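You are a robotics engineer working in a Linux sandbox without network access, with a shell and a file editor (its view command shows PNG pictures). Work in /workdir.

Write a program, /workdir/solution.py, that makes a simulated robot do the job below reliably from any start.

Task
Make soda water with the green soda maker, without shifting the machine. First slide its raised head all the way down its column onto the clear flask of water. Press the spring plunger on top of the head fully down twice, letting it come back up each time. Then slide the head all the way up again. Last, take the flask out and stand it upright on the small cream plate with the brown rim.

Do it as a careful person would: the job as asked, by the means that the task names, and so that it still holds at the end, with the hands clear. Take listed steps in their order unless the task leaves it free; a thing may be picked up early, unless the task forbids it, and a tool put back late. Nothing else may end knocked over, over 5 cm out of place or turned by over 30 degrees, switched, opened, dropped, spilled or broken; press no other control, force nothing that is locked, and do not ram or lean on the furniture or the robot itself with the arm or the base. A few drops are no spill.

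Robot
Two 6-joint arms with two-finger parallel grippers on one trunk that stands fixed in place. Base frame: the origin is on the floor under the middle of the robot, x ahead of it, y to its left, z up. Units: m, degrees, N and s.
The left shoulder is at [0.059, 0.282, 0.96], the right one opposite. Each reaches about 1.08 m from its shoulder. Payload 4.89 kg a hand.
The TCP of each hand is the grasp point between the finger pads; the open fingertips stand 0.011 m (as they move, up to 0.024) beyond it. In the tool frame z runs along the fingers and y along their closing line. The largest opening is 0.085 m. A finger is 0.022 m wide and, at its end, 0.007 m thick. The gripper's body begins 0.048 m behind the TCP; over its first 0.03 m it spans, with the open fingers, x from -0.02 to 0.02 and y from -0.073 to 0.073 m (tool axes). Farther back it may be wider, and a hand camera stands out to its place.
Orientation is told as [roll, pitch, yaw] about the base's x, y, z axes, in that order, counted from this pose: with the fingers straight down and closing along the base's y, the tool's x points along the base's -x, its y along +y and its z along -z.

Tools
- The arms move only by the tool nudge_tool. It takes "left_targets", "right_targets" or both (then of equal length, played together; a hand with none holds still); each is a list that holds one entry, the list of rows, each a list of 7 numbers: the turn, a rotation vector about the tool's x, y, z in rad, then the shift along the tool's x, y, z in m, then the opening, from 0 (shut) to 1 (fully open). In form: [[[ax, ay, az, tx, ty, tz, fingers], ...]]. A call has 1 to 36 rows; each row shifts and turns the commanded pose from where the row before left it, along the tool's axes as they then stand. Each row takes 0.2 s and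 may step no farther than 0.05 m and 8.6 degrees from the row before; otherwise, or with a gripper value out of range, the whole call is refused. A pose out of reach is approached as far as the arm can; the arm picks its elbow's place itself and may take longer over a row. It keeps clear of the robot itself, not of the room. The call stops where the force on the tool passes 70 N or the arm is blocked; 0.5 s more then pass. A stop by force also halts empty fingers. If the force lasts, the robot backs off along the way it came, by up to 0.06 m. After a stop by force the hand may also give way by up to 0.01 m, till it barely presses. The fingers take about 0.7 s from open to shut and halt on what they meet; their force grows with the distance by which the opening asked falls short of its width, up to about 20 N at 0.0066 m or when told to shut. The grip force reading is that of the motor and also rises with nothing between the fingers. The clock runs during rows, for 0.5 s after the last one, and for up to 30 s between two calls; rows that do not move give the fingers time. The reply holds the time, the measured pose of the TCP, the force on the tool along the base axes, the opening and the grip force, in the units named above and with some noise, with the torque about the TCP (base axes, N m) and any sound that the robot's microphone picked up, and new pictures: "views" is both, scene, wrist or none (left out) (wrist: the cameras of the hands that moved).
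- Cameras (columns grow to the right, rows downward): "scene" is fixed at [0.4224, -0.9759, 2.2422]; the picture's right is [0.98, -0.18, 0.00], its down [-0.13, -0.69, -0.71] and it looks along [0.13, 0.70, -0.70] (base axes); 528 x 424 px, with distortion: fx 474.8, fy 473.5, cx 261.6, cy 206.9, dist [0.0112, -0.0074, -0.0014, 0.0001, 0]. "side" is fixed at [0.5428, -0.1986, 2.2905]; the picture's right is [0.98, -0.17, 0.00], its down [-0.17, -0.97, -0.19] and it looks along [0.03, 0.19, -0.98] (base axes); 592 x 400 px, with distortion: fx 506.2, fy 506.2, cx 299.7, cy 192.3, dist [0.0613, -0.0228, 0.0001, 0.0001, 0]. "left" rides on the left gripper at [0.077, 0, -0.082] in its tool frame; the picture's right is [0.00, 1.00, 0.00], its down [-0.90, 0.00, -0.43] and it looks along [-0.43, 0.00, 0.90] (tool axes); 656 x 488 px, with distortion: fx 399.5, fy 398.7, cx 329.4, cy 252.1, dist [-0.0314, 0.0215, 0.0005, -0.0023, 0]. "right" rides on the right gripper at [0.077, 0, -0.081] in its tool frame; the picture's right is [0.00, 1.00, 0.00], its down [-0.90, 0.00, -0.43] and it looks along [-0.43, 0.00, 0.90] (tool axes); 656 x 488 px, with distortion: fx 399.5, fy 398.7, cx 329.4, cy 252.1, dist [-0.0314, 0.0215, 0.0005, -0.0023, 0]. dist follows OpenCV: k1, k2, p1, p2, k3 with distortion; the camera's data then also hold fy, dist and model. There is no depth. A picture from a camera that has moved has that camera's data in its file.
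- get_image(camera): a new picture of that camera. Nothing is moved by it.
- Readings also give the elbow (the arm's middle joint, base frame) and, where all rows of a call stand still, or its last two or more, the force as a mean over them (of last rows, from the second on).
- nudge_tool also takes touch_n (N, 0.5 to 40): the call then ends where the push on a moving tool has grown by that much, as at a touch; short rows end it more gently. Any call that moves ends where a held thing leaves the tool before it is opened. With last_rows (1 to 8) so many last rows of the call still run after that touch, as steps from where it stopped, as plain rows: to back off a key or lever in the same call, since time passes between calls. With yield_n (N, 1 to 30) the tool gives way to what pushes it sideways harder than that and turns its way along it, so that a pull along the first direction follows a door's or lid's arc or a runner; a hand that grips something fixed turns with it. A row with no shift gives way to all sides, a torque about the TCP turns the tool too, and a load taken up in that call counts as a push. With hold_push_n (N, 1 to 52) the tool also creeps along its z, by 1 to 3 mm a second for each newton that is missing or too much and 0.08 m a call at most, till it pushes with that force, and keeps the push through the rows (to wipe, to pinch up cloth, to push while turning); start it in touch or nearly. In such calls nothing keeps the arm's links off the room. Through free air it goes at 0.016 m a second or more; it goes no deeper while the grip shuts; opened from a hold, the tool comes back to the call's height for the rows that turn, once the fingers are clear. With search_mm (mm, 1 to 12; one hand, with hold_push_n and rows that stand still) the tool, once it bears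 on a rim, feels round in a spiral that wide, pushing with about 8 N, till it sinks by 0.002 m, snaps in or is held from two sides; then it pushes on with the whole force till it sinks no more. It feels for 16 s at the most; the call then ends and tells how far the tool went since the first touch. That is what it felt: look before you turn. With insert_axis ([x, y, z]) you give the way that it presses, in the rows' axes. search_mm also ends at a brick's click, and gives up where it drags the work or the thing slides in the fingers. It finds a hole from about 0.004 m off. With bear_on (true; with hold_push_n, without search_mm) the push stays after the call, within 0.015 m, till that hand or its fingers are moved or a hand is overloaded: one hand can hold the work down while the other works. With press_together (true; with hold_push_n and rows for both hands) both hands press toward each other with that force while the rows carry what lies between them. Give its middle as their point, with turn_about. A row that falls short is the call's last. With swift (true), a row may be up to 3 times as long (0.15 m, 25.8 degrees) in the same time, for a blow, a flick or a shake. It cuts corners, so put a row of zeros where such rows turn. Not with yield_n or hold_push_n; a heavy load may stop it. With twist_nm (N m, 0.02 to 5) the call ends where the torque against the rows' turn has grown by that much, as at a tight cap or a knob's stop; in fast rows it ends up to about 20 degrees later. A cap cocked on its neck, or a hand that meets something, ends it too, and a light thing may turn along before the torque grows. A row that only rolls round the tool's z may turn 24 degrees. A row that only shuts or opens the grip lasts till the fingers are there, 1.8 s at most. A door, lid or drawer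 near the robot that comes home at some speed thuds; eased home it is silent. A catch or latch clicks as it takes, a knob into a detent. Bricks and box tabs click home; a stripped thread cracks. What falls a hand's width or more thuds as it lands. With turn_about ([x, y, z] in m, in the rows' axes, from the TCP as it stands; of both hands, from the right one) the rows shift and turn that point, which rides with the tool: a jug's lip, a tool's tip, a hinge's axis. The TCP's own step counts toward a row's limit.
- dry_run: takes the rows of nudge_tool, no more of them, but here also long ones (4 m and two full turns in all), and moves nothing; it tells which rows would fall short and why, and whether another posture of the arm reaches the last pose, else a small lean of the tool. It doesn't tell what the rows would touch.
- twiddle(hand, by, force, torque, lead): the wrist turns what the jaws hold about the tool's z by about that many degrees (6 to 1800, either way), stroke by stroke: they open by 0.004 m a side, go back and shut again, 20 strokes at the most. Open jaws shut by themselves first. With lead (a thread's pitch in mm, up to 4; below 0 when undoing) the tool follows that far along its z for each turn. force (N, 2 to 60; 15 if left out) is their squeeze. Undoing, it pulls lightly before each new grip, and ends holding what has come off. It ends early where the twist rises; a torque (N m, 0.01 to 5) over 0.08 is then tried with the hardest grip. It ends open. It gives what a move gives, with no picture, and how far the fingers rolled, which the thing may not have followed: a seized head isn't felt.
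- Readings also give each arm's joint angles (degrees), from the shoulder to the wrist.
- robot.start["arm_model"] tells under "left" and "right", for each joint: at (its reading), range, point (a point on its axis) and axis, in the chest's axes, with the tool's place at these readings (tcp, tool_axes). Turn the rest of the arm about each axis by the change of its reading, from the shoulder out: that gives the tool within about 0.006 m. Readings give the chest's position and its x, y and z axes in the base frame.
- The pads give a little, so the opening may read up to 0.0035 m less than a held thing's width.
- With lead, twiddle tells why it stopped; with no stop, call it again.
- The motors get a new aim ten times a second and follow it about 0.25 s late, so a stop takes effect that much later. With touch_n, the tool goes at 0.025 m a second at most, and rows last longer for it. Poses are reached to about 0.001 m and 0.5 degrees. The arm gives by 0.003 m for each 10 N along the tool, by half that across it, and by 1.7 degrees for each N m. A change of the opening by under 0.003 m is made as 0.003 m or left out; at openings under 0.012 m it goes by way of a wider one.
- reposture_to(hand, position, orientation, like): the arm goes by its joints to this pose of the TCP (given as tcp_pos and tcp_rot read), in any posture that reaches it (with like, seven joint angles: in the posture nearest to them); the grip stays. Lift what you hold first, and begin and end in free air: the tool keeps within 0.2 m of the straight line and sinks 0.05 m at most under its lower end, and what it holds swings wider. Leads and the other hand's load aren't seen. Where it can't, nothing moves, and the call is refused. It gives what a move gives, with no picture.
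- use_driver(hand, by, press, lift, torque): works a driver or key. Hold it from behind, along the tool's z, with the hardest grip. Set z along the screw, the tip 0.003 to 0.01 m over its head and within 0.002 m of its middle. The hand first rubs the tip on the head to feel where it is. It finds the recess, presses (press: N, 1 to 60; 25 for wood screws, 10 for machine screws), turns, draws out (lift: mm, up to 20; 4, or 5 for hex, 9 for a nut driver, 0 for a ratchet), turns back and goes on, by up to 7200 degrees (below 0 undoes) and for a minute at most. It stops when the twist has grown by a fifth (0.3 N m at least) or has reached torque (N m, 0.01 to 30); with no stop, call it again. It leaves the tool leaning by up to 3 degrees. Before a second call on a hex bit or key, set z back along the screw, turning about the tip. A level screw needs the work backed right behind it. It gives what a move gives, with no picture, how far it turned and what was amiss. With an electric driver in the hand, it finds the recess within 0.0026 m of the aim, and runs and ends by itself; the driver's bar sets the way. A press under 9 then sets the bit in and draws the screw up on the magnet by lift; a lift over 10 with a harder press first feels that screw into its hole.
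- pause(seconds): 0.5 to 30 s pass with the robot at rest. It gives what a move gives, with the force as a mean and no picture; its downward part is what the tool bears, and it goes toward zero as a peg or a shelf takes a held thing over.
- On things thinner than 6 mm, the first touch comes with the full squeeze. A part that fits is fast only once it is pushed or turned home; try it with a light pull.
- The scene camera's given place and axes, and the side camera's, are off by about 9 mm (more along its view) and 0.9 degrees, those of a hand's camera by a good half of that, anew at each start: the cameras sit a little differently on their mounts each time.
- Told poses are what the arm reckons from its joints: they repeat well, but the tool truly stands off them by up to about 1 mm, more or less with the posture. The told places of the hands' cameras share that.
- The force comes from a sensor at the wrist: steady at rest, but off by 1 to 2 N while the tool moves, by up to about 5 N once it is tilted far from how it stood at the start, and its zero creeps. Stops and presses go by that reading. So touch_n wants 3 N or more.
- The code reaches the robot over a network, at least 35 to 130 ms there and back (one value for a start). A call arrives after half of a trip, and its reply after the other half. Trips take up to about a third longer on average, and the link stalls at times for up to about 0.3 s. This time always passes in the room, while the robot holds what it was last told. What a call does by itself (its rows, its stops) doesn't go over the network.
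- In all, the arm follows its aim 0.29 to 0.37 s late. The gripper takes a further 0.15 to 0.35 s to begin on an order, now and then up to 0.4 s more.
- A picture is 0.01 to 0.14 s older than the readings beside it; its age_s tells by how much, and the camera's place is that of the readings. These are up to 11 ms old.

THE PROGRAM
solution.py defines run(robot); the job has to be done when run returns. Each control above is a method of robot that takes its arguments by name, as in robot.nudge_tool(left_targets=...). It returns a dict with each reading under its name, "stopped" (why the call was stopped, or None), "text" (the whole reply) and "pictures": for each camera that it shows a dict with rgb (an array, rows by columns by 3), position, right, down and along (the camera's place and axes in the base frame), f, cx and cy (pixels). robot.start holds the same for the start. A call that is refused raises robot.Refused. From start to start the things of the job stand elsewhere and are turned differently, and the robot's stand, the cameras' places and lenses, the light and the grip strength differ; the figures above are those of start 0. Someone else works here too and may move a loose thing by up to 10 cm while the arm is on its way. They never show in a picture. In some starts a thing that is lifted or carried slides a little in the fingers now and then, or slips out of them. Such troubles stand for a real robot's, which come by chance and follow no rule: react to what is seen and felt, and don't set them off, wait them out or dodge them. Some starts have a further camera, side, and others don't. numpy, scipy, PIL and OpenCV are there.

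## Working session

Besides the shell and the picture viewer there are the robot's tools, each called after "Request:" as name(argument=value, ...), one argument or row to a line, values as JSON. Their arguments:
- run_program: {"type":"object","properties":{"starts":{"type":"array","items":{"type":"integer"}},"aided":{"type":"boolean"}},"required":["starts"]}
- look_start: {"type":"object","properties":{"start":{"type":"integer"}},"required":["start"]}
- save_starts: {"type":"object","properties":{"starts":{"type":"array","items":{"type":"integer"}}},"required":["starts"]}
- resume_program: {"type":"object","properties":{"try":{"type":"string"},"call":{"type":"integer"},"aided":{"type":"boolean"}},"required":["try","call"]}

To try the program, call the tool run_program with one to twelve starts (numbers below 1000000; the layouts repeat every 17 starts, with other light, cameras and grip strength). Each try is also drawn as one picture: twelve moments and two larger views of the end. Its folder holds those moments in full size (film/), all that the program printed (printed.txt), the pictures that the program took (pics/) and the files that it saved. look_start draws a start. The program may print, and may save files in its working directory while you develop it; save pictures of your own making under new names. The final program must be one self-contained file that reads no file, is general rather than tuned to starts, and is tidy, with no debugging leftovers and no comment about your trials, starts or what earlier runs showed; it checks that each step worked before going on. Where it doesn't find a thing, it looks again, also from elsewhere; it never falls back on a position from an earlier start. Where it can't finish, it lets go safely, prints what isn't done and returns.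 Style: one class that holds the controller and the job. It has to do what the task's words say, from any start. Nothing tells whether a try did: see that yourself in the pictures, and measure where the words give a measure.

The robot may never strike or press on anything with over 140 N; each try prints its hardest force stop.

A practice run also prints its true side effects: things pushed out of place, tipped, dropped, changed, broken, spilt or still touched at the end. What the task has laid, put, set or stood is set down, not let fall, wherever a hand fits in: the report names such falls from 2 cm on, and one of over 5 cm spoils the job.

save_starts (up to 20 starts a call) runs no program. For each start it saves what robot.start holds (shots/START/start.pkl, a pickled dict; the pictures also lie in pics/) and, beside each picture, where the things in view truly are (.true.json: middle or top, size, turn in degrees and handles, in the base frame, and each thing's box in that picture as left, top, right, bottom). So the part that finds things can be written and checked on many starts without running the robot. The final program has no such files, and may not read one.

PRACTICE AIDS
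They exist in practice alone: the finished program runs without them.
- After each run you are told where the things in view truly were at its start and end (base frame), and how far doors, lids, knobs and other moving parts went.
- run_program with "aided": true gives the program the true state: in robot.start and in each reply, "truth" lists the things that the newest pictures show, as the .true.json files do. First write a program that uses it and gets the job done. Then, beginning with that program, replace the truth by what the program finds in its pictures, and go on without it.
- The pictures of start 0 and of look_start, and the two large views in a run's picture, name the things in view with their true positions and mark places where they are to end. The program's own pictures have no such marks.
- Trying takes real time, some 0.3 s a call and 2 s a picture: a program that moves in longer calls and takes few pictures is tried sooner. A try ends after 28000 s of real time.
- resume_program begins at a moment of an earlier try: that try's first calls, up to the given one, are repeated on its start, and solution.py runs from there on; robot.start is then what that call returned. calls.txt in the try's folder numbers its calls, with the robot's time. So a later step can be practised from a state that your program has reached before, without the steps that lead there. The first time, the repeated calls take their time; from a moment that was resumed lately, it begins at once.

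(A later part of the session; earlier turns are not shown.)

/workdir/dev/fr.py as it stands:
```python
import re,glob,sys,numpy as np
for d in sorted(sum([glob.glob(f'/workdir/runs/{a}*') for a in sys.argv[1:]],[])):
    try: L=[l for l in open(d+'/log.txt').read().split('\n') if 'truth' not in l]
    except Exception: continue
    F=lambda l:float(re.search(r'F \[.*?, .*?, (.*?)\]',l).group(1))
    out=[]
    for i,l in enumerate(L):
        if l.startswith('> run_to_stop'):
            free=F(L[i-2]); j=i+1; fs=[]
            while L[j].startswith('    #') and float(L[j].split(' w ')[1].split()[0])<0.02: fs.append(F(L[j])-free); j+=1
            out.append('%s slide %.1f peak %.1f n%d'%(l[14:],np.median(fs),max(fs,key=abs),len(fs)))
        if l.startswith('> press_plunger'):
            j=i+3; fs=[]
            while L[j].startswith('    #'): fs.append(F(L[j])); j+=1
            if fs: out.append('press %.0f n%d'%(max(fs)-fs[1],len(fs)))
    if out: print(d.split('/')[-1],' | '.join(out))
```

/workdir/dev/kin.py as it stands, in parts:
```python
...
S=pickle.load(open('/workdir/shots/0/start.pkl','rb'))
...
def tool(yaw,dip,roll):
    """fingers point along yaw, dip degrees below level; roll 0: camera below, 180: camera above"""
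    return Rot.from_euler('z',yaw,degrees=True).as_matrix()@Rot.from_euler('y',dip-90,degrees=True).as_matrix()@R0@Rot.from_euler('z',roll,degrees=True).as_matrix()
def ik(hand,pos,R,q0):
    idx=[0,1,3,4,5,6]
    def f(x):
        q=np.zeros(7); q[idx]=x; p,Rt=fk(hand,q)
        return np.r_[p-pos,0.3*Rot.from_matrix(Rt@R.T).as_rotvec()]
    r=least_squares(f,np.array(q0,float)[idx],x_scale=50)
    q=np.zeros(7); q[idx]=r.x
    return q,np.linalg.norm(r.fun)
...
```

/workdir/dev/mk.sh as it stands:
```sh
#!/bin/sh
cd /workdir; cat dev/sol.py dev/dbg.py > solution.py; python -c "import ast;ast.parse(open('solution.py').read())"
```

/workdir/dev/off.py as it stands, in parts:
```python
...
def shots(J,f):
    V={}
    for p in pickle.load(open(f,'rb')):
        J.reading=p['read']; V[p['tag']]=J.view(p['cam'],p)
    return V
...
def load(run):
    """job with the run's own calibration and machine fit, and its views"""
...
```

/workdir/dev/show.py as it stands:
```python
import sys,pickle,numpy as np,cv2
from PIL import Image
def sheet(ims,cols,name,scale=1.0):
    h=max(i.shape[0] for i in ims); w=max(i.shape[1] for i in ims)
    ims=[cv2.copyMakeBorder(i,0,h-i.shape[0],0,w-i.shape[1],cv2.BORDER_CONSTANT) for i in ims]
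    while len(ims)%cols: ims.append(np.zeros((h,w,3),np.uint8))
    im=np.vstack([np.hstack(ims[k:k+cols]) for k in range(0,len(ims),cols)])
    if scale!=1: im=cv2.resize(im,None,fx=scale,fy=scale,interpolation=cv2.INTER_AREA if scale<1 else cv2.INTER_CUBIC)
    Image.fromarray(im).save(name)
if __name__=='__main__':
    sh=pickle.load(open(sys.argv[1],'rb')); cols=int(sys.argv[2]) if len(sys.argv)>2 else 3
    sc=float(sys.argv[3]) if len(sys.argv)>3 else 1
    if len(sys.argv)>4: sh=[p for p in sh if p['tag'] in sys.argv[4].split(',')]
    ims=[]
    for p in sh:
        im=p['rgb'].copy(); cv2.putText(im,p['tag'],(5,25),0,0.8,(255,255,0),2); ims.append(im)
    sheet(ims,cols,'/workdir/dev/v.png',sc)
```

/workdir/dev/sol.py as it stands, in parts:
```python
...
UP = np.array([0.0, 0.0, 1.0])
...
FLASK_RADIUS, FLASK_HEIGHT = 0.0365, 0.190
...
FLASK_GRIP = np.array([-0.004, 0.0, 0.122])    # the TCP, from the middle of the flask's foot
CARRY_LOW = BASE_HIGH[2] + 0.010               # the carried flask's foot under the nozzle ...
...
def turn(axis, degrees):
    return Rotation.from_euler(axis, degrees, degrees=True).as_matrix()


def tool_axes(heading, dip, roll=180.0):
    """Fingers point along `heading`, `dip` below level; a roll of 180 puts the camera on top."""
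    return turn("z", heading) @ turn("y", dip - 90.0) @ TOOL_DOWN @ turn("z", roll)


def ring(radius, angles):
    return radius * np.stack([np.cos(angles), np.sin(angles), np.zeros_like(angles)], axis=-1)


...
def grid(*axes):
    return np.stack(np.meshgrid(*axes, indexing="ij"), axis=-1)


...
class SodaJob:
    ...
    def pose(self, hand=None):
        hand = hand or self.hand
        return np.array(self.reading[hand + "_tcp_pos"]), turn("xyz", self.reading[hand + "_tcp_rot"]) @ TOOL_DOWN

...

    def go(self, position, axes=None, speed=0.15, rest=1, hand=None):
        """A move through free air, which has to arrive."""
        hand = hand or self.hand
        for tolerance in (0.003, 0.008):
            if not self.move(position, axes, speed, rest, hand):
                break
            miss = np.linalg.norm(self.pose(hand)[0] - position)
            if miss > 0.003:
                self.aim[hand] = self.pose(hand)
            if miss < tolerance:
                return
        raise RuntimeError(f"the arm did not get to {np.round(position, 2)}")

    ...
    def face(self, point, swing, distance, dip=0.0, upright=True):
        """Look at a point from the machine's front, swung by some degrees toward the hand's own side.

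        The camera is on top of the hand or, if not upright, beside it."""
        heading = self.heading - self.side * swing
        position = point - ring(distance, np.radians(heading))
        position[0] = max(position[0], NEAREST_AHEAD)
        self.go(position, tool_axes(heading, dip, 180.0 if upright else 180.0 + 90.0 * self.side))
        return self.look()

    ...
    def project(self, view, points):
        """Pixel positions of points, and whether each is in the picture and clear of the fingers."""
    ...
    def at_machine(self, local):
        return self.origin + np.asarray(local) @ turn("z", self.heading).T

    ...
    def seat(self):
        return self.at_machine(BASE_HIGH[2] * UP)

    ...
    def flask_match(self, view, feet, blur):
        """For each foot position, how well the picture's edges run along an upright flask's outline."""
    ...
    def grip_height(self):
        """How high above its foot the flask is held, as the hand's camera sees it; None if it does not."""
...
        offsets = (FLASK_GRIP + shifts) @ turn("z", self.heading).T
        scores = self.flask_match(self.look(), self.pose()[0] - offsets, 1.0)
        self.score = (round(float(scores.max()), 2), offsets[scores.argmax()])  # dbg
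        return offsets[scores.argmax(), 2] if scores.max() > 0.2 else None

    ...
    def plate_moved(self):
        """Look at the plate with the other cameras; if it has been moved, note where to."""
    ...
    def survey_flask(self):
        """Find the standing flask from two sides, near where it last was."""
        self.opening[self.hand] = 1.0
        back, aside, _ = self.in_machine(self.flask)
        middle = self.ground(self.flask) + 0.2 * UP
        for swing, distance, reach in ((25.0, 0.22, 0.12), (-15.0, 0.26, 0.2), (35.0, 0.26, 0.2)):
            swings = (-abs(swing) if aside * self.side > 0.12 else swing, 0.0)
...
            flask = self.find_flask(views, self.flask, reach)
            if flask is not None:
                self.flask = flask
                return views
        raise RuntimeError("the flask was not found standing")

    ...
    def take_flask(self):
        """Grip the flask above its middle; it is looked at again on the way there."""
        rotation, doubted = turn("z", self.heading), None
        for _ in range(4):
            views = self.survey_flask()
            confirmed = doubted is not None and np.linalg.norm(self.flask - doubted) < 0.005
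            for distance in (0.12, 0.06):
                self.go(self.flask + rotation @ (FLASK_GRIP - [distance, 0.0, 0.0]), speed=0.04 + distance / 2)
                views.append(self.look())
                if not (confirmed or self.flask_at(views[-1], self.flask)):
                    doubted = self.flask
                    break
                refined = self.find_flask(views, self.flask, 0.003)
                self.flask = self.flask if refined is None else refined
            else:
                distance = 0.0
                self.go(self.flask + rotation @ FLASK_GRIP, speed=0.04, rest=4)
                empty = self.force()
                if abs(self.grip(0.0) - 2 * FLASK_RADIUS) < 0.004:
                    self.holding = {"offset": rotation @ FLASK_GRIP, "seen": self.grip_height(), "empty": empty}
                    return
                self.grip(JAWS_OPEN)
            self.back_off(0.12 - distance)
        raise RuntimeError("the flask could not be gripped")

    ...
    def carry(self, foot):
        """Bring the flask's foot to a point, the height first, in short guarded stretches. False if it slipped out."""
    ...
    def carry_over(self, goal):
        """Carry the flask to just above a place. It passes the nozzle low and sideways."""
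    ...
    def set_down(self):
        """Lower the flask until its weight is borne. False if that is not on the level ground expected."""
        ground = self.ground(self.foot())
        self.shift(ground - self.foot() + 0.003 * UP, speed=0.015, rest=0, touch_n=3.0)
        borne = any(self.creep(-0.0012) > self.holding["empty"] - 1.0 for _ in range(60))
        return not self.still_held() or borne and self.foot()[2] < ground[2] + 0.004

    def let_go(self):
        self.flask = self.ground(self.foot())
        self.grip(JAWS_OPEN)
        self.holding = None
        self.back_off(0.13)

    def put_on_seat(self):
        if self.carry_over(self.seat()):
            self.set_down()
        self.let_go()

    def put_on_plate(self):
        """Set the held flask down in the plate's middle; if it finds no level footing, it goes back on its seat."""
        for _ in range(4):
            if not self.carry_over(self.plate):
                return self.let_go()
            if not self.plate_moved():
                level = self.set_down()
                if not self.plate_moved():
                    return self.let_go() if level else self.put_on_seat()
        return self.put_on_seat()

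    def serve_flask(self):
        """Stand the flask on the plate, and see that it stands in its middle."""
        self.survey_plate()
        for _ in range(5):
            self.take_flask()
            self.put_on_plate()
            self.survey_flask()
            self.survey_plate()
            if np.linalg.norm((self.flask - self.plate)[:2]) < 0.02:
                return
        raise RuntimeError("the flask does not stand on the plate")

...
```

```bash
cd /workdir && python dev/summ.py 014; python dev/fr.py 014; sed -n '/^> take_flask/,$p' runs/014_start110/log.txt | sed -e 's/score (\([0-9.]*\).*/s \1/' | awk '/grip_height/{printf " | %.4f %s", $3, $5; next} /^> carry/{next} {printf "\n%s", substr($0,1,100)}' | cut -c1-140 | head -150
```

```text
014_start100 cal [189]  mip 0.47 fl 0.46 hand 0.40 pl l/sc 0.26 0.42 | n 1 2 1 2 0 stops 0 clk 2 slide 2 platemv 0  
014_start101 cal [415]  mip 0.51 fl 0.57 hand 0.37 pl l/sc 0.16 0.53 | n 1 2 1 2 0 stops 0 clk 2 slide 1 platemv 0  
014_start102 cal [179]  mip 0.49 fl 0.59 hand 0.41 pl l/sc 0.18 0.59 | n 1 2 1 2 0 stops 0 clk 2 slide 11 platemv 0  
014_start103 cal [194]  mip 0.48 fl 0.55 hand 0.35 pl l/sc 0.36 0.57 | n 1 2 1 2 0 stops 0 clk 2 slide 0 platemv 0  
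014_start104 cal [147]  mip 0.46 fl 0.55 hand 0.42 pl l/sc 0.11 0.56 | n 1 2 1 2 0 stops 0 clk 2 slide 1 platemv 0  
014_start105 cal [217]  mip 0.59 fl 0.51 hand 0.33 pl l/sc 0.16 0.41 | n 1 2 1 2 0 stops 0 clk 2 slide 1 platemv 0  
014_start106 cal [335]  mip 0.60 fl 0.55 hand 0.35 pl l/sc 0.12 0.45 | n 1 2 1 2 0 stops 0 clk 2 slide 5 platemv 0  
014_start107 cal [222]  mip 0.52 fl 0.59 hand 0.32 pl l/sc 0.18 0.50 | n 1 2 1 2 0 stops 0 clk 2 slide 1 platemv 0  
014_start108 cal [151]  mip 0.53 fl 0.56 hand 0.37 pl l/sc 0.18 0.46 | n 1 2 1 2 0 stops 0 clk 2 slide 1 platemv 0  
014_start109 cal [311]  mip 0.55 fl 0.54 hand 0.37 pl l/sc 0.45 0.54 | n 1 2 1 2 0 stops 0 clk 2 slide 1 platemv 0  
014_start110 cal [261]  mip 0.49 fl 0.55 hand 0.27 pl l/sc 0.18 0.26 | n 1 2 2 4 1 stops 1 clk 2 slide 9 platemv 0  
014_start111 cal [315]  mip 0.53 fl 0.50 hand 0.35 pl l/sc 0.12 0.41 | n 1 2 1 2 0 stops 0 clk 2 slide 1 platemv 0  
014_start100 [-1] slide 2.5 peak 8.3 n15 | press 15 n13 | press 14 n13 | [1] slide -9.2 peak -13.0 n14
014_start101 [-1] slide 2.6 peak 8.1 n13 | press 17 n13 | press 17 n13 | [1] slide -8.9 peak -13.8 n16
014_start102 [-1] slide 2.4 peak 7.8 n14 | press 15 n13 | press 15 n13 | [1] slide -9.1 peak -13.0 n15
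014_start103 [-1] slide 2.4 peak 7.7 n14 | press 17 n13 | press 16 n13 | [1] slide -8.1 peak -12.6 n16
014_start104 [-1] slide 3.0 peak 8.4 n14 | press 16 n13 | press 16 n13 | [1] slide -8.3 peak -13.5 n15
014_start105 [-1] slide 2.3 peak 8.5 n17 | press 21 n14 | press 20 n14 | [1] slide -7.9 peak -9.9 n14
014_start106 [-1] slide 2.5 peak 8.6 n13 | press 18 n13 | press 19 n13 | [1] slide -8.6 peak -10.7 n16
014_start107 [-1] slide 1.5 peak 8.3 n14 | press 15 n13 | press 15 n13 | [1] slide -8.4 peak -13.1 n16
014_start108 [-1] slide 1.5 peak 7.7 n15 | press 16 n13 | press 16 n13 | [1] slide -9.2 peak -14.4 n15
014_start109 [-1] slide 2.3 peak 7.8 n13 | press 17 n13 | press 18 n13 | [1] slide -8.9 peak -13.5 n16
014_start110 [-1] slide 2.6 peak 8.5 n17 | press 14 n13 | press 14 n13 | [1] slide -8.4 peak -14.0 n14
014_start111 [-1] slide 1.8 peak 7.4 n16 | press 20 n14 | press 19 n14 | [1] slide -8.1 peak -12.3 n14

> take_flask []
> survey_flask []
    #80 r t=180.7 [0.5211, -0.0838, 1.1276] F [2.9, 2.9, 0.3] w 0.0853 
    #81 r t=182.6 [0.5002, 0.0094, 1.1275] F [2.9, 4.2, 2.1] w 0.0853 
  = find_flask  [0.7197 0.0096 0.9282] score 0.584  0.4s
    #82 r t=185.3 [0.5963, 0.0097, 1.0498] F [2.5, 3.7, 2.4] w 0.0853 
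  = find_flask  [0.721  0.0107 0.9282] score 0.562  0.2s
  = find_flask  [0.7205 0.01   0.9282] score 0.568  0.5s
    #83 r t=188.0 [0.6568, 0.0097, 1.0504] F [2.4, 4.0, 2.1] w 0.0853 
  = find_flask  [0.717  0.0094 0.9282] score 0.595  0.2s
  = find_flask  [0.7201 0.0101 0.9282] score 0.554  0.7s
    #84 r t=192.1 [0.717, 0.0096, 1.0504] F [2.7, 3.8, 1.7] w 0.0853 
    #85 r t=194.2 [0.7169, 0.01, 1.0505] F [2.2, 4.1, 1.9] w 0.0735  | 0.1230 0.47
    #86 r t=195.6 [0.7167, 0.01, 1.0598] F [3.0, 4.2, -2.9] w 0.0735  | 0.1225 0.42
    #87 r t=199.3 [0.7162, -0.05, 1.0602] F [2.6, 3.9, -2.7] w 0.0735  | 0.1225 0.44
    #88 r t=200.6 [0.7161, -0.0501, 1.066] F [3.1, 3.9, -2.8] w 0.0735  | 0.1220 0.49
    #89 r t=204.2 [0.725, -0.1095, 1.0661] F [2.8, 3.8, -2.5] w 0.0735  | 0.1220 0.42
    #90 r t=207.8 [0.7317, -0.1695, 1.0662] F [2.6, 4.2, -2.4] w 0.0735  | 0.1225 0.42
    #91 r t=211.3 [0.7398, -0.2289, 1.066] F [2.8, 4.3, -2.1] w 0.0735  | 0.1220 0.43
> plate_moved []
  = find_plate left [ 0.7422 -0.2304  0.9102] score 0.446  0.1s
> set_down []
    #92 r t=214.2 [0.7403, -0.2289, 1.043] F [2.7, 3.9, -0.7] w 0.0732 stopped in row 9 (right hand)
    #93 r t=215.9 [0.7402, -0.2289, 1.043] F [3.8, 4.1, 5.0] w 0.0732  | 0.1195 0.28
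> plate_moved []
  = find_plate left [ 0.7422 -0.2304  0.9102] score 0.456  0.1s
> put_on_seat []
    #94 r t=217.9 [0.7396, -0.2291, 1.0614] F [2.6, 3.5, -2.7] w 0.0732  | 0.1290 0.32
    #95 r t=219.3 [0.7402, -0.2291, 1.0723] F [2.6, 4.3, -2.3] w 0.0732  | 0.1280 0.27
    #96 r t=223.0 [0.7313, -0.1692, 1.0727] F [3.1, 4.0, -2.3] w 0.0732  | 0.1275 0.29
    #97 r t=226.7 [0.7248, -0.1104, 1.0727] F [2.9, 3.5, -2.7] w 0.0732  | 0.1280 0.34
    #98 r t=230.3 [0.7168, -0.0501, 1.072] F [3.2, 3.3, -2.2] w 0.0732  | 0.1275 0.35
    #99 r t=231.5 [0.7169, -0.0501, 1.0662] F [2.4, 3.7, -1.8] w 0.0732  | 0.1280 0.36
    #100 r t=235.1 [0.7158, 0.0094, 1.066] F [2.8, 3.5, -2.2] w 0.0732  | 0.1280 0.4
> set_down []
    #101 r t=236.6 [0.7159, 0.0095, 1.0594] F [2.5, 4.0, -2.3] w 0.0732 
    #102 r t=238.2 [0.7162, 0.0095, 1.0578] F [2.5, 3.8, -1.9] w 0.0732 
    #103 r t=239.9 [0.7161, 0.0092, 1.0574] F [2.8, 3.8, -2.4] w 0.0732 
    #104 r t=241.6 [0.7165, 0.0097, 1.0559] F [3.5, 4.0, 0.6] w 0.0732 
    #105 r t=243.3 [0.7168, 0.0097, 1.0559] F [4.1, 4.0, 5.1] w 0.0732  | 0.1285 0.34
> let_go []
    #106 r t=246.3 [0.7167, 0.0097, 1.0559] F [3.1, 4.0, 2.1] w 0.0848 
    #107 r t=249.0 [0.5855, 0.0094, 1.0542] F [2.7, 4.4, 1.5] w 0.0848 
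> survey_flask []
    #108 r t=250.9 [0.5207, -0.0834, 1.1283] F [3.2, 3.6, 0.2] w 0.0848 
    #109 r t=252.9 [0.5004, 0.0099, 1.1284] F [2.4, 3.7, 1.8] w 0.0848 
  = find_flask  [0.7193 0.0092 0.9282] score 0.584  0.5s
> survey_plate []
    #110 r t=256.1 [0.5028, -0.2301, 1.1801] F [1.2, 3.8, 1.6] w 0.0848 
  = find_plate right [ 0.7442 -0.2304  0.9102] score 0.815  0.4s
  = find_plate left [ 0.7422 -0.2284  0.9102] score 0.454  0.1s
  = find_plate scene [ 0.7302 -0.2304  0.9102] score 0.285  0.1s
  = find_plate side [ 0.7482 -0.2284  0.9102] score 0.685  0.1s
> take_flask []
> survey_flask []
    #111 r t=259.0 [0.5198, -0.0835, 1.1284] F [3.7, 3.4, 0.5] w 0.0848 
    #112 r t=261.0 [0.4989, 0.0095, 1.1287] F [2.2, 3.4, 1.5] w 0.0848 
  = find_flask  [0.7198 0.0092 0.9282] score 0.598  0.4s
    #113 r t=263.8 [0.5965, 0.0099, 1.0506] F [2.4, 4.0, 1.9] w 0.0848 
  = find_flask  [0.7205 0.0097 0.9282] score 0.594  0.2s
  = find_flask  [0.7199 0.0093 0.9282] score 0.593  0.5s
    #114 r t=266.4 [0.656, 0.0096, 1.0506] F [2.1, 4.0, 2.2] w 0.0848 
  = find_flask  [0.7164 0.0091 0.9282] score 0.609  0.2s
  = find_flask  [0.7195 0.0091 0.9282] score 0.577  0.7s
    #115 r t=270.4 [0.7154, 0.0097, 1.051] F [2.6, 4.2, 2.0] w 0.0848 
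    #116 r t=272.5 [0.7157, 0.0094, 1.0509] F [3.2, 3.8, 2.2] w 0.0732  | 0.1230 0.44
    #117 r t=273.9 [0.7159, 0.0094, 1.0601] F [2.9, 4.0, -2.3] w 0.0732  | 0.1230 0.52
    #118 r t=277.5 [0.7158, -0.05, 1.0602] F [2.9, 4.3, -2.6] w 0.0732  | 0.1230 0.45
    #119 r t=278.8 [0.716, -0.0498, 1.0661] F [2.3, 3.8, -2.4] w 0.0732  | 0.1230 0.42
    #120 r t=282.4 [0.7237, -0.1091, 1.0657] F [2.6, 4.3, -2.8] w 0.0732  | 0.1225 0.41
    #121 r t=286.0 [0.7318, -0.1689, 1.0661] F [2.4, 4.4, -2.8] w 0.0732  | 0.1240 0.36
    #122 r t=289.6 [0.7394, -0.2284, 1.0659] F [2.7, 4.5, -2.4] w 0.0732  | 0.1235 0.4
> plate_moved []
  = find_plate left [ 0.7422 -0.2304  0.9102] score 0.442  0.1s
> set_down []
    #123 r t=292.4 [0.74, -0.2292, 1.04] F [2.1, 4.0, -1.7] w 0.0732 
    #124 r t=294.1 [0.7392, -0.2291, 1.0391] F [2.4, 3.7, -2.1] w 0.0732 
    #125 r t=295.8 [0.7395, -0.2292, 1.0386] F [2.9, 3.7, 1.2] w 0.0732  | 0.1235 0.35
> plate_moved []
  = find_plate left [ 0.7422 -0.2304  0.9102] score 0.427  0.1s
> let_go []
    #126 r t=298.2 [0.7392, -0.2292, 1.0375] F [2.4, 3.7, 2.4] w 0.0853 
    #127 r t=300.8 [0.6096, -0.2284, 1.0378] F [3.2, 3.9, 2.0] w 0.0853 
> survey_flask []
    #128 r t=302.7 [0.5433, -0.1358, 1.1148] F [1.9, 3.6, 3.3] w 0.0853 
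    #129 r t=304.7 [0.5231, -0.2288, 1.1149] F [2.4, 4.1, 2.3] w 0.0853 
  = find_flask  [ 0.741  -0.2307  0.9152] score 0.58  0.4s
> survey_plate []
    #130 r t=306.8 [0.5036, -0.2303, 1.1798] F [1.6, 3.5, 1.2] w 0.0853 
  = find_plate right [ 0.7442 -0.2304  0.9102] score 0.676  0.4s
  = find_plate left [ 0.7422 -0.2284  0.9102] score 0.461  0.1s
  = find_plate scene [ 0.7302 -0.2304  0.9102] score 0.257  0.1s
  = find_plate side [ 0.7482 -0.2284  0.9102] score 0.647  0.1s
> keep_head_up []
    #131 r t=309.6 [0.4599, -0.0862, 1.2693] F [3.3, 3.5, 0.4] w 0.0853 
  = head_in_place right True s 101
```

```bash
cd /workdir/dev && python - <<'EOF'
import pickle
print([p['tag'] for p in pickle.load(open('/workdir/runs/014_start110/shots.pkl','rb'))][24:36])
EOF
cat > t9.py <<'EOF'
from off import *
from show import sheet
run=sys.argv[1]; ix=[int(i) for i in sys.argv[2].split(',')]
J,V=load(run); ims=[]
for i in ix:
    v=V[i]; J.reading=v['read']
    zs=np.arange(-0.006,0.065,0.0005); xs=np.arange(-0.012,0.0121,0.001)
    sh=grid(xs,[0.0],zs).reshape(-1,3); off=(FLASK_GRIP+sh)@turn('z',J.heading).T
    sc=J.flask_match(v,J.pose()[0]-off,1.0); b=sc.argmax()
    print(v['tag'],'best',np.round(off[b]*1000,1),round(float(sc[b]),2),'profile',' '.join('%d'%(100*s) for s in sc.reshape(25,-1).max(0)[:44:2]))
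    im=v['rgb'].copy(); foot=J.pose()[0]-off[b]
    for p in J.project(v,foot+ring(FLASK_RADIUS,np.linspace(0,6.28,40))+FLASK_HEIGHT*UP)[0]: cv2.circle(im,tuple(p.astype(int)),1,(255,255,0),-1)
    ims.append(im)
sheet(ims,len(ims),'/workdir/dev/v.png',0.75)
EOF
python t9.py 014_start110 27,29,31
```

```text
['24 carry', '25 carry', '26 carry', '27 plate_moved', '28 set_down', '29 plate_moved', '30 carry', '31 carry', '32 carry', '33 carry', '34 carry', '35 carry']
27 plate_moved best [  0.   0. 123.] 0.33 profile 24 25 26 27 29 30 31 32 32 30 27 24 21 19 18 18 18 17 16 16 16 18
29 plate_moved best [  2.    0.  132.5] 0.38 profile 27 30 32 33 33 32 32 32 32 33 34 35 36 36 37 37 38 38 37 36 35 34
31 carry best [  0.   0. 128.] 0.27 profile 10 11 11 13 12 18 17 13 14 12 11 21 27 26 16 22 18 14 16 17 9 7
```

```bash
cd /workdir/dev && python t9.py 014_start110 26,28,30
```

```text
26 carry best [ -2.  -0. 122.] 0.43 profile 12 14 15 11 16 19 43 37 19 14 11 12 12 16 17 19 15 11 11 11 13 15
28 set_down best [ -8.   -0.  119.5] 0.28 profile 11 11 20 27 25 14 11 15 17 16 23 23 26 23 12 13 13 7 10 7 6 6
30 carry best [  1.   0. 129.] 0.32 profile 8 11 9 11 19 18 11 13 15 13 13 13 26 32 21 20 19 12 13 9 5 6
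```

View /workdir/dev/v.png

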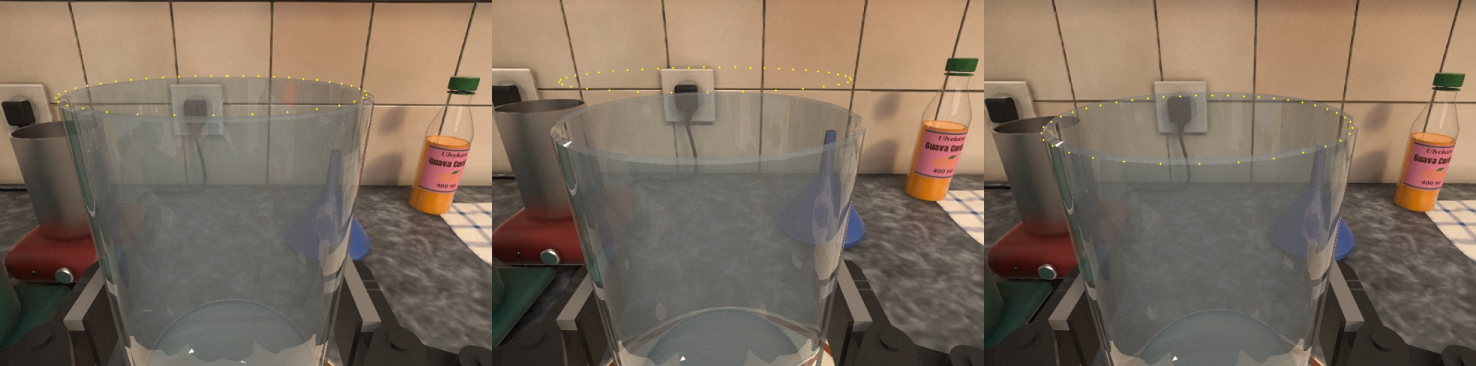

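```bash
cd /workdir/dev && cat > t8.py <<'EOF'
from off import *
np.set_printoptions(precision=2)
import time
res={}
for run in sys.argv[1:]:
    J,V=load(run); out={0:[],1:[]}
    for v in V:
        if v['camera']!='right' or v['read']['right_width']>0.078 or v['read']['right_width']<0.07: continue
        J.reading=v['read']
        zs=np.arange(-0.006,0.065,0.0005)
        for m,ys in enumerate(([0.0],np.arange(-0.0015,0.0016,0.00075))):
            sh=grid(np.arange(-0.012,0.0121,0.0015 if m else 0.001),ys,zs).reshape(-1,3)
            off=(FLASK_GRIP+sh)@turn('z',J.heading).T
            sc=J.flask_match(v,J.pose()[0]-off,1.0).reshape(-1,len(zs)).max(0)
            b=sc.argmax(); far=np.abs(zs-zs[b])>0.004; s2=np.where(far,sc,-1).argmax()
            out[m].append((sc[b],sc[b]-sc[s2],zs[b]*1000))
    for m in (0,1):
        o=np.array(out[m]); print(run if m==0 else ' '*len(run),'min %.2f mean %.2f margin min %.2f mean %.2f'%(o[:,0].min(),o[:,0].mean(),o[:,1].min(),o[:,1].mean()),' '.join('%.0f'%z for z in o[:,2]))
EOF
python t8.py 014_start110 014_start102 014_start106 013_start5 013_start4 011_start10
```

```text
014_start110 min 0.27 mean 0.39 margin min 0.01 mean 0.17 1 1 1 0 0 1 0 -2 7 6 6 6 6 6 6 7 1 1 1 1 1 2 2 2
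             min 0.28 mean 0.41 margin min 0.00 mean 0.19 1 1 1 0 0 1 0 5 8 7 6 6 6 6 7 6 1 1 1 1 1 2 2 2
014_start102 min 0.41 mean 0.47 margin min 0.16 mean 0.24 -0 10 10 10 10 10 10 10 10
             min 0.43 mean 0.49 margin min 0.18 mean 0.24 -0 10 10 11 10 10 10 10 10
014_start106 min 0.35 mean 0.44 margin min 0.19 mean 0.28 -1 -0 -1 -1 -1 4 4 3 4
             min 0.45 mean 0.50 margin min 0.25 mean 0.32 -1 -1 -1 -1 -1 4 4 4 4
013_start5 min 0.19 mean 0.38 margin min 0.01 mean 0.16 1 1 1 2 1 2 29 28 32 32 31
           min 0.23 mean 0.40 margin min 0.01 mean 0.16 1 1 1 2 1 1 28 30 31 32 30
013_start4 min 0.30 mean 0.36 margin min 0.07 mean 0.16 -1 -1 -1 -1 -2 -2 18 19 19 19 20
           min 0.34 mean 0.42 margin min 0.12 mean 0.20 -1 -1 -1 -1 -2 -1 18 18 19 18 18
011_start10 min 0.28 mean 0.38 margin min 0.12 mean 0.19 2 2 1 1 1 1 2 2 2 1
            min 0.35 mean 0.40 margin min 0.11 mean 0.18 1 1 2 1 1 2 2 1 1 2
```

```bash
cd /workdir && python - <<'EOF'
s=open('dev/sol.py').read()
def rep(a,b,n=1):
    global s
    assert s.count(a)==n,(a,s.count(a))
    s=s.replace(a,b)
rep("""        shifts = grid(np.arange(-0.012, 0.0121, 0.001), [0.0], np.arange(-0.006, 0.065, 0.0005)).reshape(-1, 3)
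        offsets = (FLASK_GRIP + shifts) @ turn("z", self.heading).T""",
"""        shifts = grid(np.linspace(-0.012, 0.012, 17), np.linspace(-0.0015, 0.0015, 5), np.arange(-0.006, 0.065, 0.0005))
        offsets = (FLASK_GRIP + shifts.reshape(-1, 3)) @ turn("z", self.heading).T""")
a=s.index("    def put_on_plate(self):"); b=s.index("    def serve_flask(self):")
s=s[:a]+'''    def put_on_plate(self):
        """Set the held flask down in the plate's middle; if it finds no level footing, it goes back on its seat."""
        for _ in range(4):
            if not self.carry_over(self.plate):
                return self.let_go()
            if not self.plate_moved() and self.set_down() and not self.plate_moved():
                return self.let_go()
        return self.put_on_seat()

'''+s[b:]
open('dev/sol.py','w').write(s)
EOF
for k in 102 106; do sed -n '/^> take_flask/,/^> let_go/p' runs/014_start$k/log.txt | sed -e 's/score (\([0-9.]*\).*/s \1/' | awk '/grip_height/{printf " | %.4f %s", $3, $5; next} /^> carry/{next} {printf "\n%s", substr($0,1,100)}' | cut -c1-140 | sed -n '14,23p'; echo; done
```

```text
    #83 r t=196.7 [0.7186, 0.0105, 1.049] F [3.6, 1.5, 0.9] w 0.0736  | 0.1215 0.49
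    #84 r t=198.3 [0.7185, 0.0102, 1.0587] F [3.9, 0.6, 1.2] w 0.0736  | 0.1315 0.52
    #85 r t=199.9 [0.7185, 0.0102, 1.0676] F [4.3, 1.0, -4.0] w 0.0736  | 0.1315 0.52
    #86 r t=203.6 [0.7175, -0.049, 1.0683] F [3.6, 1.5, -3.8] w 0.0736  | 0.1320 0.51
    #87 r t=205.0 [0.7178, -0.0491, 1.0742] F [3.5, 1.2, -4.3] w 0.0736  | 0.1320 0.51
    #88 r t=208.7 [0.7122, -0.1085, 1.0749] F [4.4, 1.8, -4.0] w 0.0736  | 0.1315 0.41
    #89 r t=212.5 [0.7079, -0.1685, 1.0744] F [4.0, 1.5, -4.1] w 0.0736  | 0.1315 0.41
    #90 r t=216.3 [0.7033, -0.228, 1.0744] F [4.0, 1.8, -3.9] w 0.0736  | 0.1320 0.42
> plate_moved []
  = find_plate left [ 0.7092 -0.2436  0.9083] score 0.423  0.1s

    #83 r t=190.7 [0.6672, -0.0405, 1.0487] F [-0.5, -0.4, 3.4] w 0.0736  | 0.1210 0.46
    #84 r t=192.2 [0.6674, -0.0398, 1.0581] F [-0.1, -0.2, -1.0] w 0.0736  | 0.1215 0.46
    #85 r t=195.8 [0.6663, -0.0997, 1.0591] F [0.2, 0.2, -0.4] w 0.0736  | 0.1210 0.47
    #86 r t=197.2 [0.6663, -0.0998, 1.0648] F [0.2, 0.6, -0.4] w 0.0736  | 0.1210 0.53
    #87 r t=200.8 [0.6702, -0.1595, 1.0648] F [-0.1, 0.0, -0.7] w 0.0736  | 0.1210 0.47
    #88 r t=204.4 [0.6737, -0.2195, 1.0651] F [-0.3, 0.2, -0.5] w 0.0736  | 0.1260 0.42
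    #89 r t=205.7 [0.6739, -0.2196, 1.0702] F [0.0, 0.1, -1.1] w 0.0736  | 0.1255 0.39
    #90 r t=208.8 [0.6764, -0.2686, 1.0696] F [-0.1, 0.8, -0.4] w 0.0736  | 0.1250 0.35
> plate_moved []
  = find_plate left [ 0.6907 -0.2823  0.9089] score 0.448  0.1s
```

```bash
cd /workdir && cat > dev/e6.py <<'EOF'

# ---- forced troubles (development only)
_q='/workdir/dev/scen.txt'
_Base=SodaJob
def _next():
    l=open(_q).read().split(); open(_q,'w').write(' '.join(l[1:]+l[:1])); return l[0]
def run(robot):
    import inspect
    sc=_next(); print('scenario',sc); J=_Base(robot); n={}
    def fail(name,when,value,after=True):
        f=getattr(J,name)
        def g(*a,**k):
            st=[x.function for x in inspect.stack()[1:6]]; r=f(*a,**k)
            for w,ks in when.items():
                if w in st:
                    n[name,w]=n.get((name,w),0)+1
                    if n[name,w] in ks: return value
            return r
        setattr(J,name,g)
    if sc=='relook':
        fail('scan_for_machine',{'first_look':(1,2)},False); fail('calibrate',{'survey_machine':(1,2)},False)
        fail('find_plate',{'survey_plate':(1,2)},None); fail('find_flask',{'survey_flask':(1,2,4,5)},None)
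    if sc=='retry':
        fail('run_to_stop',{'slide_head':(1,3)},False); fail('head_in_place',{'press_plunger':(1,)},False); fail('flask_at',{'take_flask':(2,3,4)},False)
        fail('set_down',{'put_on_plate':(1,)},False)
    if sc=='abort':
        def boom(): raise RuntimeError('forced')
        J.plate_moved=boom
    if sc=='left':
        ph=J.post_hands
        def post():
            p=J.plate.copy(); J.plate=p*[1,-1,1]; ph(); J.plate=p
        J.post_hands=post
        def serve():
            J.take_flask(); J.carry(J.at_machine([0,0.02,CARRY_LOW])); J.put_on_seat(); J.survey_flask()
        J.serve_flask=serve
    J.run()
EOF
echo "relook retry abort left" > dev/scen.txt; cat dev/sol.py dev/e6.py dev/dbg.py > solution.py
```

```text
(no output)
```

Request:
run_program(
  starts=[3,3,3,3],
  aided=true,
)

```text
start 3: the program ran to its end; ended at 300 s after 179 calls; force stops 0; side effects: none; picture: runs/015_start3/film.png
truly, at the start (base frame, m): soda maker head middle [0.712, 0.01, 1.336], slid to 0.1584 (shut 0.0, open 0.16); soda maker plunger middle [0.693, 0.01, 1.39], slid to -0.0 (shut 0.0, open 0.012); soda flask middle [0.668, 0.01, 1.023], turned 0.0 degrees; side plate middle [0.641, -0.194, 0.922], turned 70.0 degrees; espresso beaker middle [0.67, 0.22, 0.953], turned 0.0 degrees; mug middle [0.684, 0.412, 0.958], turned 40.0 degrees; water jug middle [0.68, -0.5, 0.982], turned 90.0 degrees; kettle switch middle [0.813, 0.263, 0.948], turned to 0.0 degrees (shut 0.0, open 14.0); kettle lid middle [0.911, 0.315, 1.125], turned to -0.0 degrees (shut 0.0, open 82.0); soda maker middle [0.723, 0.01, 1.125], turned -90.0 degrees; descaler drawer middle [0.875, -0.313, 1.46], slid to 0.0 (shut 0.0, open 0.16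); coffee filter drawer middle [0.875, 0.213, 1.46], slid to 0.0 (shut 0.0, open 0.16)
truly, at the end (base frame, m): soda maker head middle [0.712, 0.01, 1.337], slid to 0.1599 (shut 0.0, open 0.16); soda maker plunger middle [0.693, 0.01, 1.391], slid to -0.0 (shut 0.0, open 0.012); soda flask middle [0.639, -0.193, 1.01], turned 0.0 degrees; side plate middle [0.641, -0.194, 0.922], turned 70.0 degrees; soda maker middle [0.723, 0.01, 1.125], turned -90.0 degrees; espresso beaker middle [0.67, 0.22, 0.953], turned 0.0 degrees; mug middle [0.684, 0.412, 0.958], turned 40.0 degrees; frother button middle [0.843, -0.052, 0.937], slid to -0.0 (shut 0.0, open 0.003)
truly, parts that move: soda maker head slides from 0 (shut) to 160 (open) mm: 158.4 at the start, -0 to 160 on the way, 159.9 at the end; soda maker plunger slides from 0 (shut) to 12 (open) mm: -0 at the start, -0 to 12 on the way, -0 at the end; kettle switch turns from 0 (shut) to 14 (open) degrees: 0 at the start, 0 to 0 on the way, 0 at the end; kettle lid turns from 0 (shut) to 82 (open) degrees: -0 at the start, -0 to -0 on the way, -0 at the end; descaler drawer slides from 0 (shut) to 160 (open) mm: 0 at the start, 0 to 0 on the way, 0 at the end; coffee filter drawer slides from 0 (shut) to 160 (open) mm: 0 at the start, 0 to 0 on the way, 0 at the end; paper straw drawer slides from 0 (shut) to 160 (open) mm: 0 at the start, 0 to 0 on the way, 0 at the end; frother button slides from 0 (shut) to 3 (open) mm: -0 at the start, -0 to -0 on the way, -0 at the end
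scenario relook
Stopped: the arm did not get to [ 0.46 -0.04  1.11]. Not done: standing the flask on the plate, seeing that the head is still up.
The hand could not be drawn clear: the arm did not get to [ 0.42 -0.05  1.11].
```

```bash
cd /workdir && grep -v "truth\|grip_height" runs/015_start3/log.txt | cut -c1-150 | head -48;  echo ...; grep -v "truth\|grip_height" runs/015_start3/log.txt | tail -22 | cut -c1-150
```

```text
> first_look []
  = scan_for_machine  True score 1.171 (array([0.6625, 0.    , 0.9   ]), 0.0) 0.1s
    #1 l t=2.5 [0.4394, 0.2596, 1.2998] F [0.3, 0.1, 0.2] w 0.0851 
    #2 r t=4.9 [0.44, -0.2599, 1.3004] F [-0.1, 2.9, -0.3] w 0.0851 
  = scan_for_machine  True score 2.672 (array([0.6625, 0.    , 0.9   ]), 0.0) 0.2s
    #3 l t=7.7 [0.4402, 0.2597, 1.3001] F [-0.2, 0.1, 0.2] w 0.0851 
    #4 r t=10.1 [0.44, -0.26, 1.2999] F [1.9, 2.0, 1.5] w 0.0851 
  = scan_for_machine  True score 3.968 (array([0.6625, 0.    , 0.9   ]), 0.0) 0.2s
  = find_plate right [ 0.6385 -0.192   0.9   ] score 0.813  0.3s
    #5 l t=15.0 [0.4525, 0.26, 1.2802] F [-0.2, -0.4, 0.4] w 0.0851 
    #6 r t=19.2 [0.4198, -0.0504, 1.3001] F [-6.2, 5.4, -0.7] w 0.0851 
> survey_machine []
    #7 r t=21.2 [0.4595, -0.1605, 1.2599] F [-7.2, 5.3, -0.8] w 0.0851 
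    #8 r t=23.4 [0.4598, -0.0752, 1.2602] F [-3.0, 4.6, 1.0] w 0.0851 
    #9 r t=25.6 [0.4602, 0.0003, 1.2594] F [-3.6, 4.9, 0.9] w 0.0851 
    #10 r t=30.3 [0.4603, 0.0002, 1.2596] F [-3.5, 5.5, 1.6] w 0.0851 
  = calibrate  True score 941 (array([-7.6042,  4.4894, -5.519 ]), array([-0.0796,  0.6472, -0.4884])) 1.2s
    #11 r t=35.8 [0.4599, -0.1092, 1.2596] F [-5.2, 6.5, 0.2] w 0.0851 
    #12 r t=37.8 [0.4598, -0.0501, 1.2599] F [-2.1, 3.8, 0.5] w 0.0851 
    #13 r t=39.9 [0.46, -0.0, 1.2597] F [-3.0, 4.3, 1.5] w 0.0851 
    #14 r t=44.5 [0.4601, 0.0002, 1.2597] F [-3.3, 5.3, 1.2] w 0.0851 
  = calibrate  True score 2122 (array([-7.4545,  4.5176, -5.5554]), array([-0.0794,  0.63  , -0.4835])) 2.4s
    #15 r t=51.0 [0.4592, -0.2116, 1.2595] F [-8.3, 6.1, -1.1] w 0.0851 
    #16 r t=53.3 [0.4599, -0.1029, 1.2596] F [-3.4, 4.9, 0.6] w 0.0851 
    #17 r t=55.5 [0.4605, 0.001, 1.2596] F [-3.1, 4.8, 1.0] w 0.0851 
    #18 r t=60.1 [0.4607, 0.001, 1.2595] F [-3.5, 4.9, 1.2] w 0.0851 
  = calibrate  True score 3878 (array([-7.5201,  4.477 , -5.6807]), array([-0.0859,  0.6473, -0.497 ])) 4.0s
  = scan_for_machine  True score 0.777 (array([0.6745, 0.006 , 0.912 ]), 0.0) 0.1s
  = scan_for_head  None score 0.777 0.155 0.0s
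  = fit_machine  None score 0.777 (array([0.6687, 0.011 , 0.9091]), np.float64(-0.015448247431008316), np.float64(0.15928926178533812)) 0.1s
  = head_in_place right True score (114, 0.73, [0, 1])  0.0s
  = head_in_place right False score (0, 0.0, [-20, -20])  0.0s
  = head_in_place right True score (112, 0.67, [1, 3])  0.0s
  = head_in_place right True score (110, 0.55, [-1, 0])  0.0s
    #19 r t=65.4 [0.4603, 0.0115, 1.3213] F [-2.8, 4.9, 0.8] w 0.0425 
  = find_flask  [0.6654 0.0114 0.9271] score 0.657  0.2s
> slide_head [-1]
    #20 r t=66.9 [0.4604, 0.0116, 1.3212] F [-2.8, 5.1, 0.6] w 0.0425 
  = head_in_place right True score (100, 0.66, [-2, 1])  0.0s
    #21 r t=68.9 [0.5547, 0.0117, 1.321] F [-3.7, 4.5, 1.2] w 0.0425 
    #22 r t=71.7 [0.5938, 0.0109, 1.3216] F [-3.9, 5.1, 1.1] w 0.0425 
    #23 r t=74.2 [0.5938, 0.0109, 1.3215] F [-3.6, 4.4, 0.9] w 0.0088 
> run_to_stop [-1]
    #24 r t=75.9 [0.5935, 0.011, 1.3171] F [-3.8, 6.0, 3.8] w 0.0088 
    #25 r t=83.2 [0.5937, 0.011, 1.1664] F [-2.7, 3.8, 4.1] w 0.0088 
    #26 r t=84.9 [0.5937, 0.0109, 1.1663] F [-3.1, 5.2, 3.2] w 0.0088 
    #27 r t=86.7 [0.5937, 0.0109, 1.1659] F [-2.6, 3.4, 3.8] w 0.0088 
    #28 r t=88.4 [0.5938, 0.011, 1.1655] F [-2.5, 3.7, 3.6] w 0.0088 
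...
    #109 r t=273.9 [0.6368, -0.1929, 1.0381] F [-3.3, 5.4, -2.7] w 0.0737 
    #110 r t=275.6 [0.6371, -0.1926, 1.0359] F [-3.3, 4.8, -2.5] w 0.0737 
    #111 r t=277.4 [0.6371, -0.1927, 1.0355] F [-3.7, 4.6, -0.8] w 0.0737 
    #112 r t=279.2 [0.6371, -0.1927, 1.0355] F [-5.2, 4.5, 4.5] w 0.0737 
> plate_moved []
  = find_plate left [ 0.6427 -0.195   0.9091] score 0.398  0.1s
> let_go []
    #113 r t=282.7 [0.637, -0.1926, 1.0354] F [-4.0, 4.9, 1.8] w 0.0851 
    #114 r t=285.5 [0.5064, -0.192, 1.0341] F [-3.5, 5.3, 0.8] w 0.0851 
> survey_flask []
    #115 r t=287.4 [0.4602, -0.0991, 1.113] F [-1.3, 3.5, 1.7] w 0.0851 
    #116 r t=289.4 [0.4601, -0.1926, 1.1138] F [-4.2, 5.4, 1.6] w 0.0851 
  = find_flask  [ 0.6386 -0.1927  0.9141] score 0.551  0.5s
    #117 r t=291.6 [0.4604, -0.125, 1.1135] F [-2.0, 4.3, 2.2] w 0.0851 
    #118 r t=293.2 [0.4605, -0.1921, 1.1136] F [-3.5, 5.2, 1.2] w 0.0851 
  = find_flask  [ 0.6378 -0.1927  0.9141] score 0.577  0.4s
    #119 r t=295.5 [0.461, -0.0752, 1.1132] F [-0.9, 3.5, 1.5] w 0.0851  right hand out of reach, approached as far as the arm can: row 5 (row 5: join
    #120 r t=296.4 [0.4618, -0.0744, 1.1131] F [-1.5, 3.3, 1.8] w 0.0851  right hand out of reach, approached as far as the arm can: row 1 (row 1: joi
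> withdraw []
    #121 r t=298.2 [0.4618, -0.0745, 1.1132] F [-1.4, 3.4, 1.5] w 0.0851 
    #122 r t=299.3 [0.4579, -0.072, 1.1132] F [-1.4, 4.0, 1.5] w 0.0851  right hand out of reach, approached as far as the arm can: row 2 (row 2: join
    #123 r t=300.4 [0.4523, -0.07, 1.1132] F [-1.6, 4.0, 1.6] w 0.0851  right hand out of reach, approached as far as the arm can: row 2 (row 2: joint
```

```bash
cd /workdir/dev && grep -rh "out of reach" ../runs/015_start3/log.txt | head -1 | cut -c80-400; cat > t10.py <<'EOF'
from kin import *
np.set_printoptions(precision=0,suppress=True,linewidth=200)
rg=np.array(S['arm_model']['right']['range']); print(rg.T)
q0=[18,-14,0,91,-29,-64,-7]
def margin(p,h,dip=0):
    q,e=ik('right',np.array(p),tool(h,dip,180),q0); m=np.minimum(q-rg[:,0],rg[:,1]-q); m[2]=99
    return q,e,m.min(),m.argmin()
print(margin((0.461,-0.075,1.113),-27)); print(margin((0.46,-0.04,1.113),-35))
for h in (-35,-25,-15,0,20,35):
    print('heading',h)
    for x in (0.46,0.52):
        print('  x',x,' '.join('%5.2f:%3.0f/j%d%s'%(y,m,j,'!' if e>1e-3 else ' ') for y in (0.1,0.05,0,-0.05,-0.1,-0.2,-0.3,-0.4) for q,e,m,j in [margin((x,y,1.11),h)]))
EOF
python t10.py
```

```text
hand out of reach, approached as far as the arm can: row 5 (row 5: joint 5 at its end (1 is at the shoulder); short by 0.004 m and 1.0 degrees)
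[[-170.  -95.    0.    2.  -66. -170. -175.]
 [ 170.  112.    0.  164.  273.  170.  175.]]
(array([  52.,   15.,    0.,   98.,   24., -169.,   -0.]), np.float64(2.773125297019022e-07), np.float64(0.9957200427814428), np.int64(5))
(array([  55.,   24.,    0.,   86.,   20., -180.,    0.]), np.float64(1.9461598037302834e-10), np.float64(-9.827887398245025), np.int64(5))
heading -35
  x 0.46  0.10:-17/j5   0.05:-15/j5   0.00:-12/j5  -0.05: -9/j5  -0.10: -6/j5  -0.20:  3/j5  -0.30: 17/j5  -0.40: 32/j3 
  x 0.52  0.10:-12/j5   0.05:-10/j5   0.00: -7/j5  -0.05: -4/j5  -0.10: -1/j5  -0.20:  9/j5  -0.30: 22/j5  -0.40: 38/j3 
heading -25
  x 0.46  0.10: -7/j5   0.05: -5/j5   0.00: -2/j5  -0.05:  1/j5  -0.10:  5/j5  -0.20: 16/j5  -0.30: 32/j5  -0.40: 27/j3 
  x 0.52  0.10: -2/j5   0.05:  0/j5   0.00:  3/j5  -0.05:  7/j5  -0.10: 11/j5  -0.20: 21/j5  -0.30: 36/j5  -0.40: 33/j3 
heading -15
  x 0.46  0.10:  4/j5   0.05:  6/j5   0.00:  9/j5  -0.05: 13/j5  -0.10: 17/j5  -0.20: 30/j5  -0.30: 31/j3  -0.40:  4/j1 
  x 0.52  0.10:  9/j5   0.05: 11/j5   0.00: 15/j5  -0.05: 19/j5  -0.10: 23/j5  -0.20: 35/j5  -0.30: 36/j3  -0.40: 30/j3 
heading 0
  x 0.46  0.10: 21/j5   0.05: 24/j5   0.00: 28/j5  -0.05: 33/j5  -0.10: 38/j5  -0.20: 33/j3  -0.30: 25/j3  -0.40: 12/j1 
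  x 0.52  0.10: 26/j5   0.05: 30/j5   0.00: 34/j5  -0.05: 39/j5  -0.10: 45/j5  -0.20: 38/j3  -0.30: 31/j3  -0.40: 27/j3 
heading 20
  x 0.46  0.10: 48/j5   0.05: 52/j5   0.00: 48/j3  -0.05: 42/j3  -0.10: 36/j3  -0.20: 28/j3  -0.30: 23/j3  -0.40:  5/j1 
  x 0.52  0.10: 54/j5   0.05: 58/j5   0.00: 53/j3  -0.05: 47/j3  -0.10: 41/j3  -0.20: 33/j3  -0.30: 29/j3  -0.40: 30/j3 
heading 35
  x 0.46  0.10: 56/j3   0.05: 49/j3   0.00: 43/j3  -0.05: 38/j3  -0.10: 34/j3  -0.20: 27/j3  -0.30: 26/j3  -0.40: 29/j3 
  x 0.52  0.10: 61/j3   0.05: 54/j3   0.00: 49/j3  -0.05: 44/j3  -0.10: 40/j3  -0.20: 34/j3  -0.30: 32/j3  -0.40: 36/j3 
```

```bash
cd /workdir && python - <<'EOF'
s=open('dev/sol.py').read()
def rep(a,b,n=1):
    global s
    assert s.count(a)==n,(a,s.count(a))
    s=s.replace(a,b)
rep('''    def go(self, position, axes=None, speed=0.15, rest=1, hand=None):
        """A move through free air, which has to arrive."""
        hand = hand or self.hand
        for tolerance in (0.003, 0.008):''','''    def go(self, position, axes=None, speed=0.15, rest=1, hand=None, slack=0.008):
        """A move through free air, which has to arrive within `slack` at the second try."""
        hand = hand or self.hand
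        for tolerance in (0.003, slack):''')
rep("180.0 if upright else 180.0 + 90.0 * self.side))\n","180.0 if upright else 180.0 + 90.0 * self.side), slack=0.06)\n")
rep('''        for swing, distance, reach in ((25.0, 0.22, 0.12), (-15.0, 0.26, 0.2), (35.0, 0.26, 0.2)):
            swings = (-abs(swing) if aside * self.side > 0.12 else swing, 0.0)
            views = [self.face(middle, s, distance + max(back - 0.05, 0.0)) for s in swings]
''','''        swings = (-15.0, 15.0, -8.0) if aside * self.side > 0.12 else (25.0, -12.0, 35.0)
        for swing, distance, reach in zip(swings, (0.22, 0.26, 0.3), (0.12, 0.2, 0.2)):
            views = [self.face(middle, s, distance + max(back - 0.05, 0.0)) for s in (swing, 0.0)]
''')
rep('''                self.go(self.flask + rotation @ (FLASK_GRIP - [distance, 0.0, 0.0]), speed=0.04 + distance / 2)
''','''                self.go(self.flask + rotation @ (FLASK_GRIP - [distance, 0.0, 0.0]), tool_axes(self.heading, 0.0),
                        speed=0.04 + distance / 2)
''')
open('dev/sol.py','w').write(s)
EOF
echo "relook retry abort left" > dev/scen.txt; cat dev/sol.py dev/e6.py dev/dbg.py > solution.py
```

```text
(no output)
```

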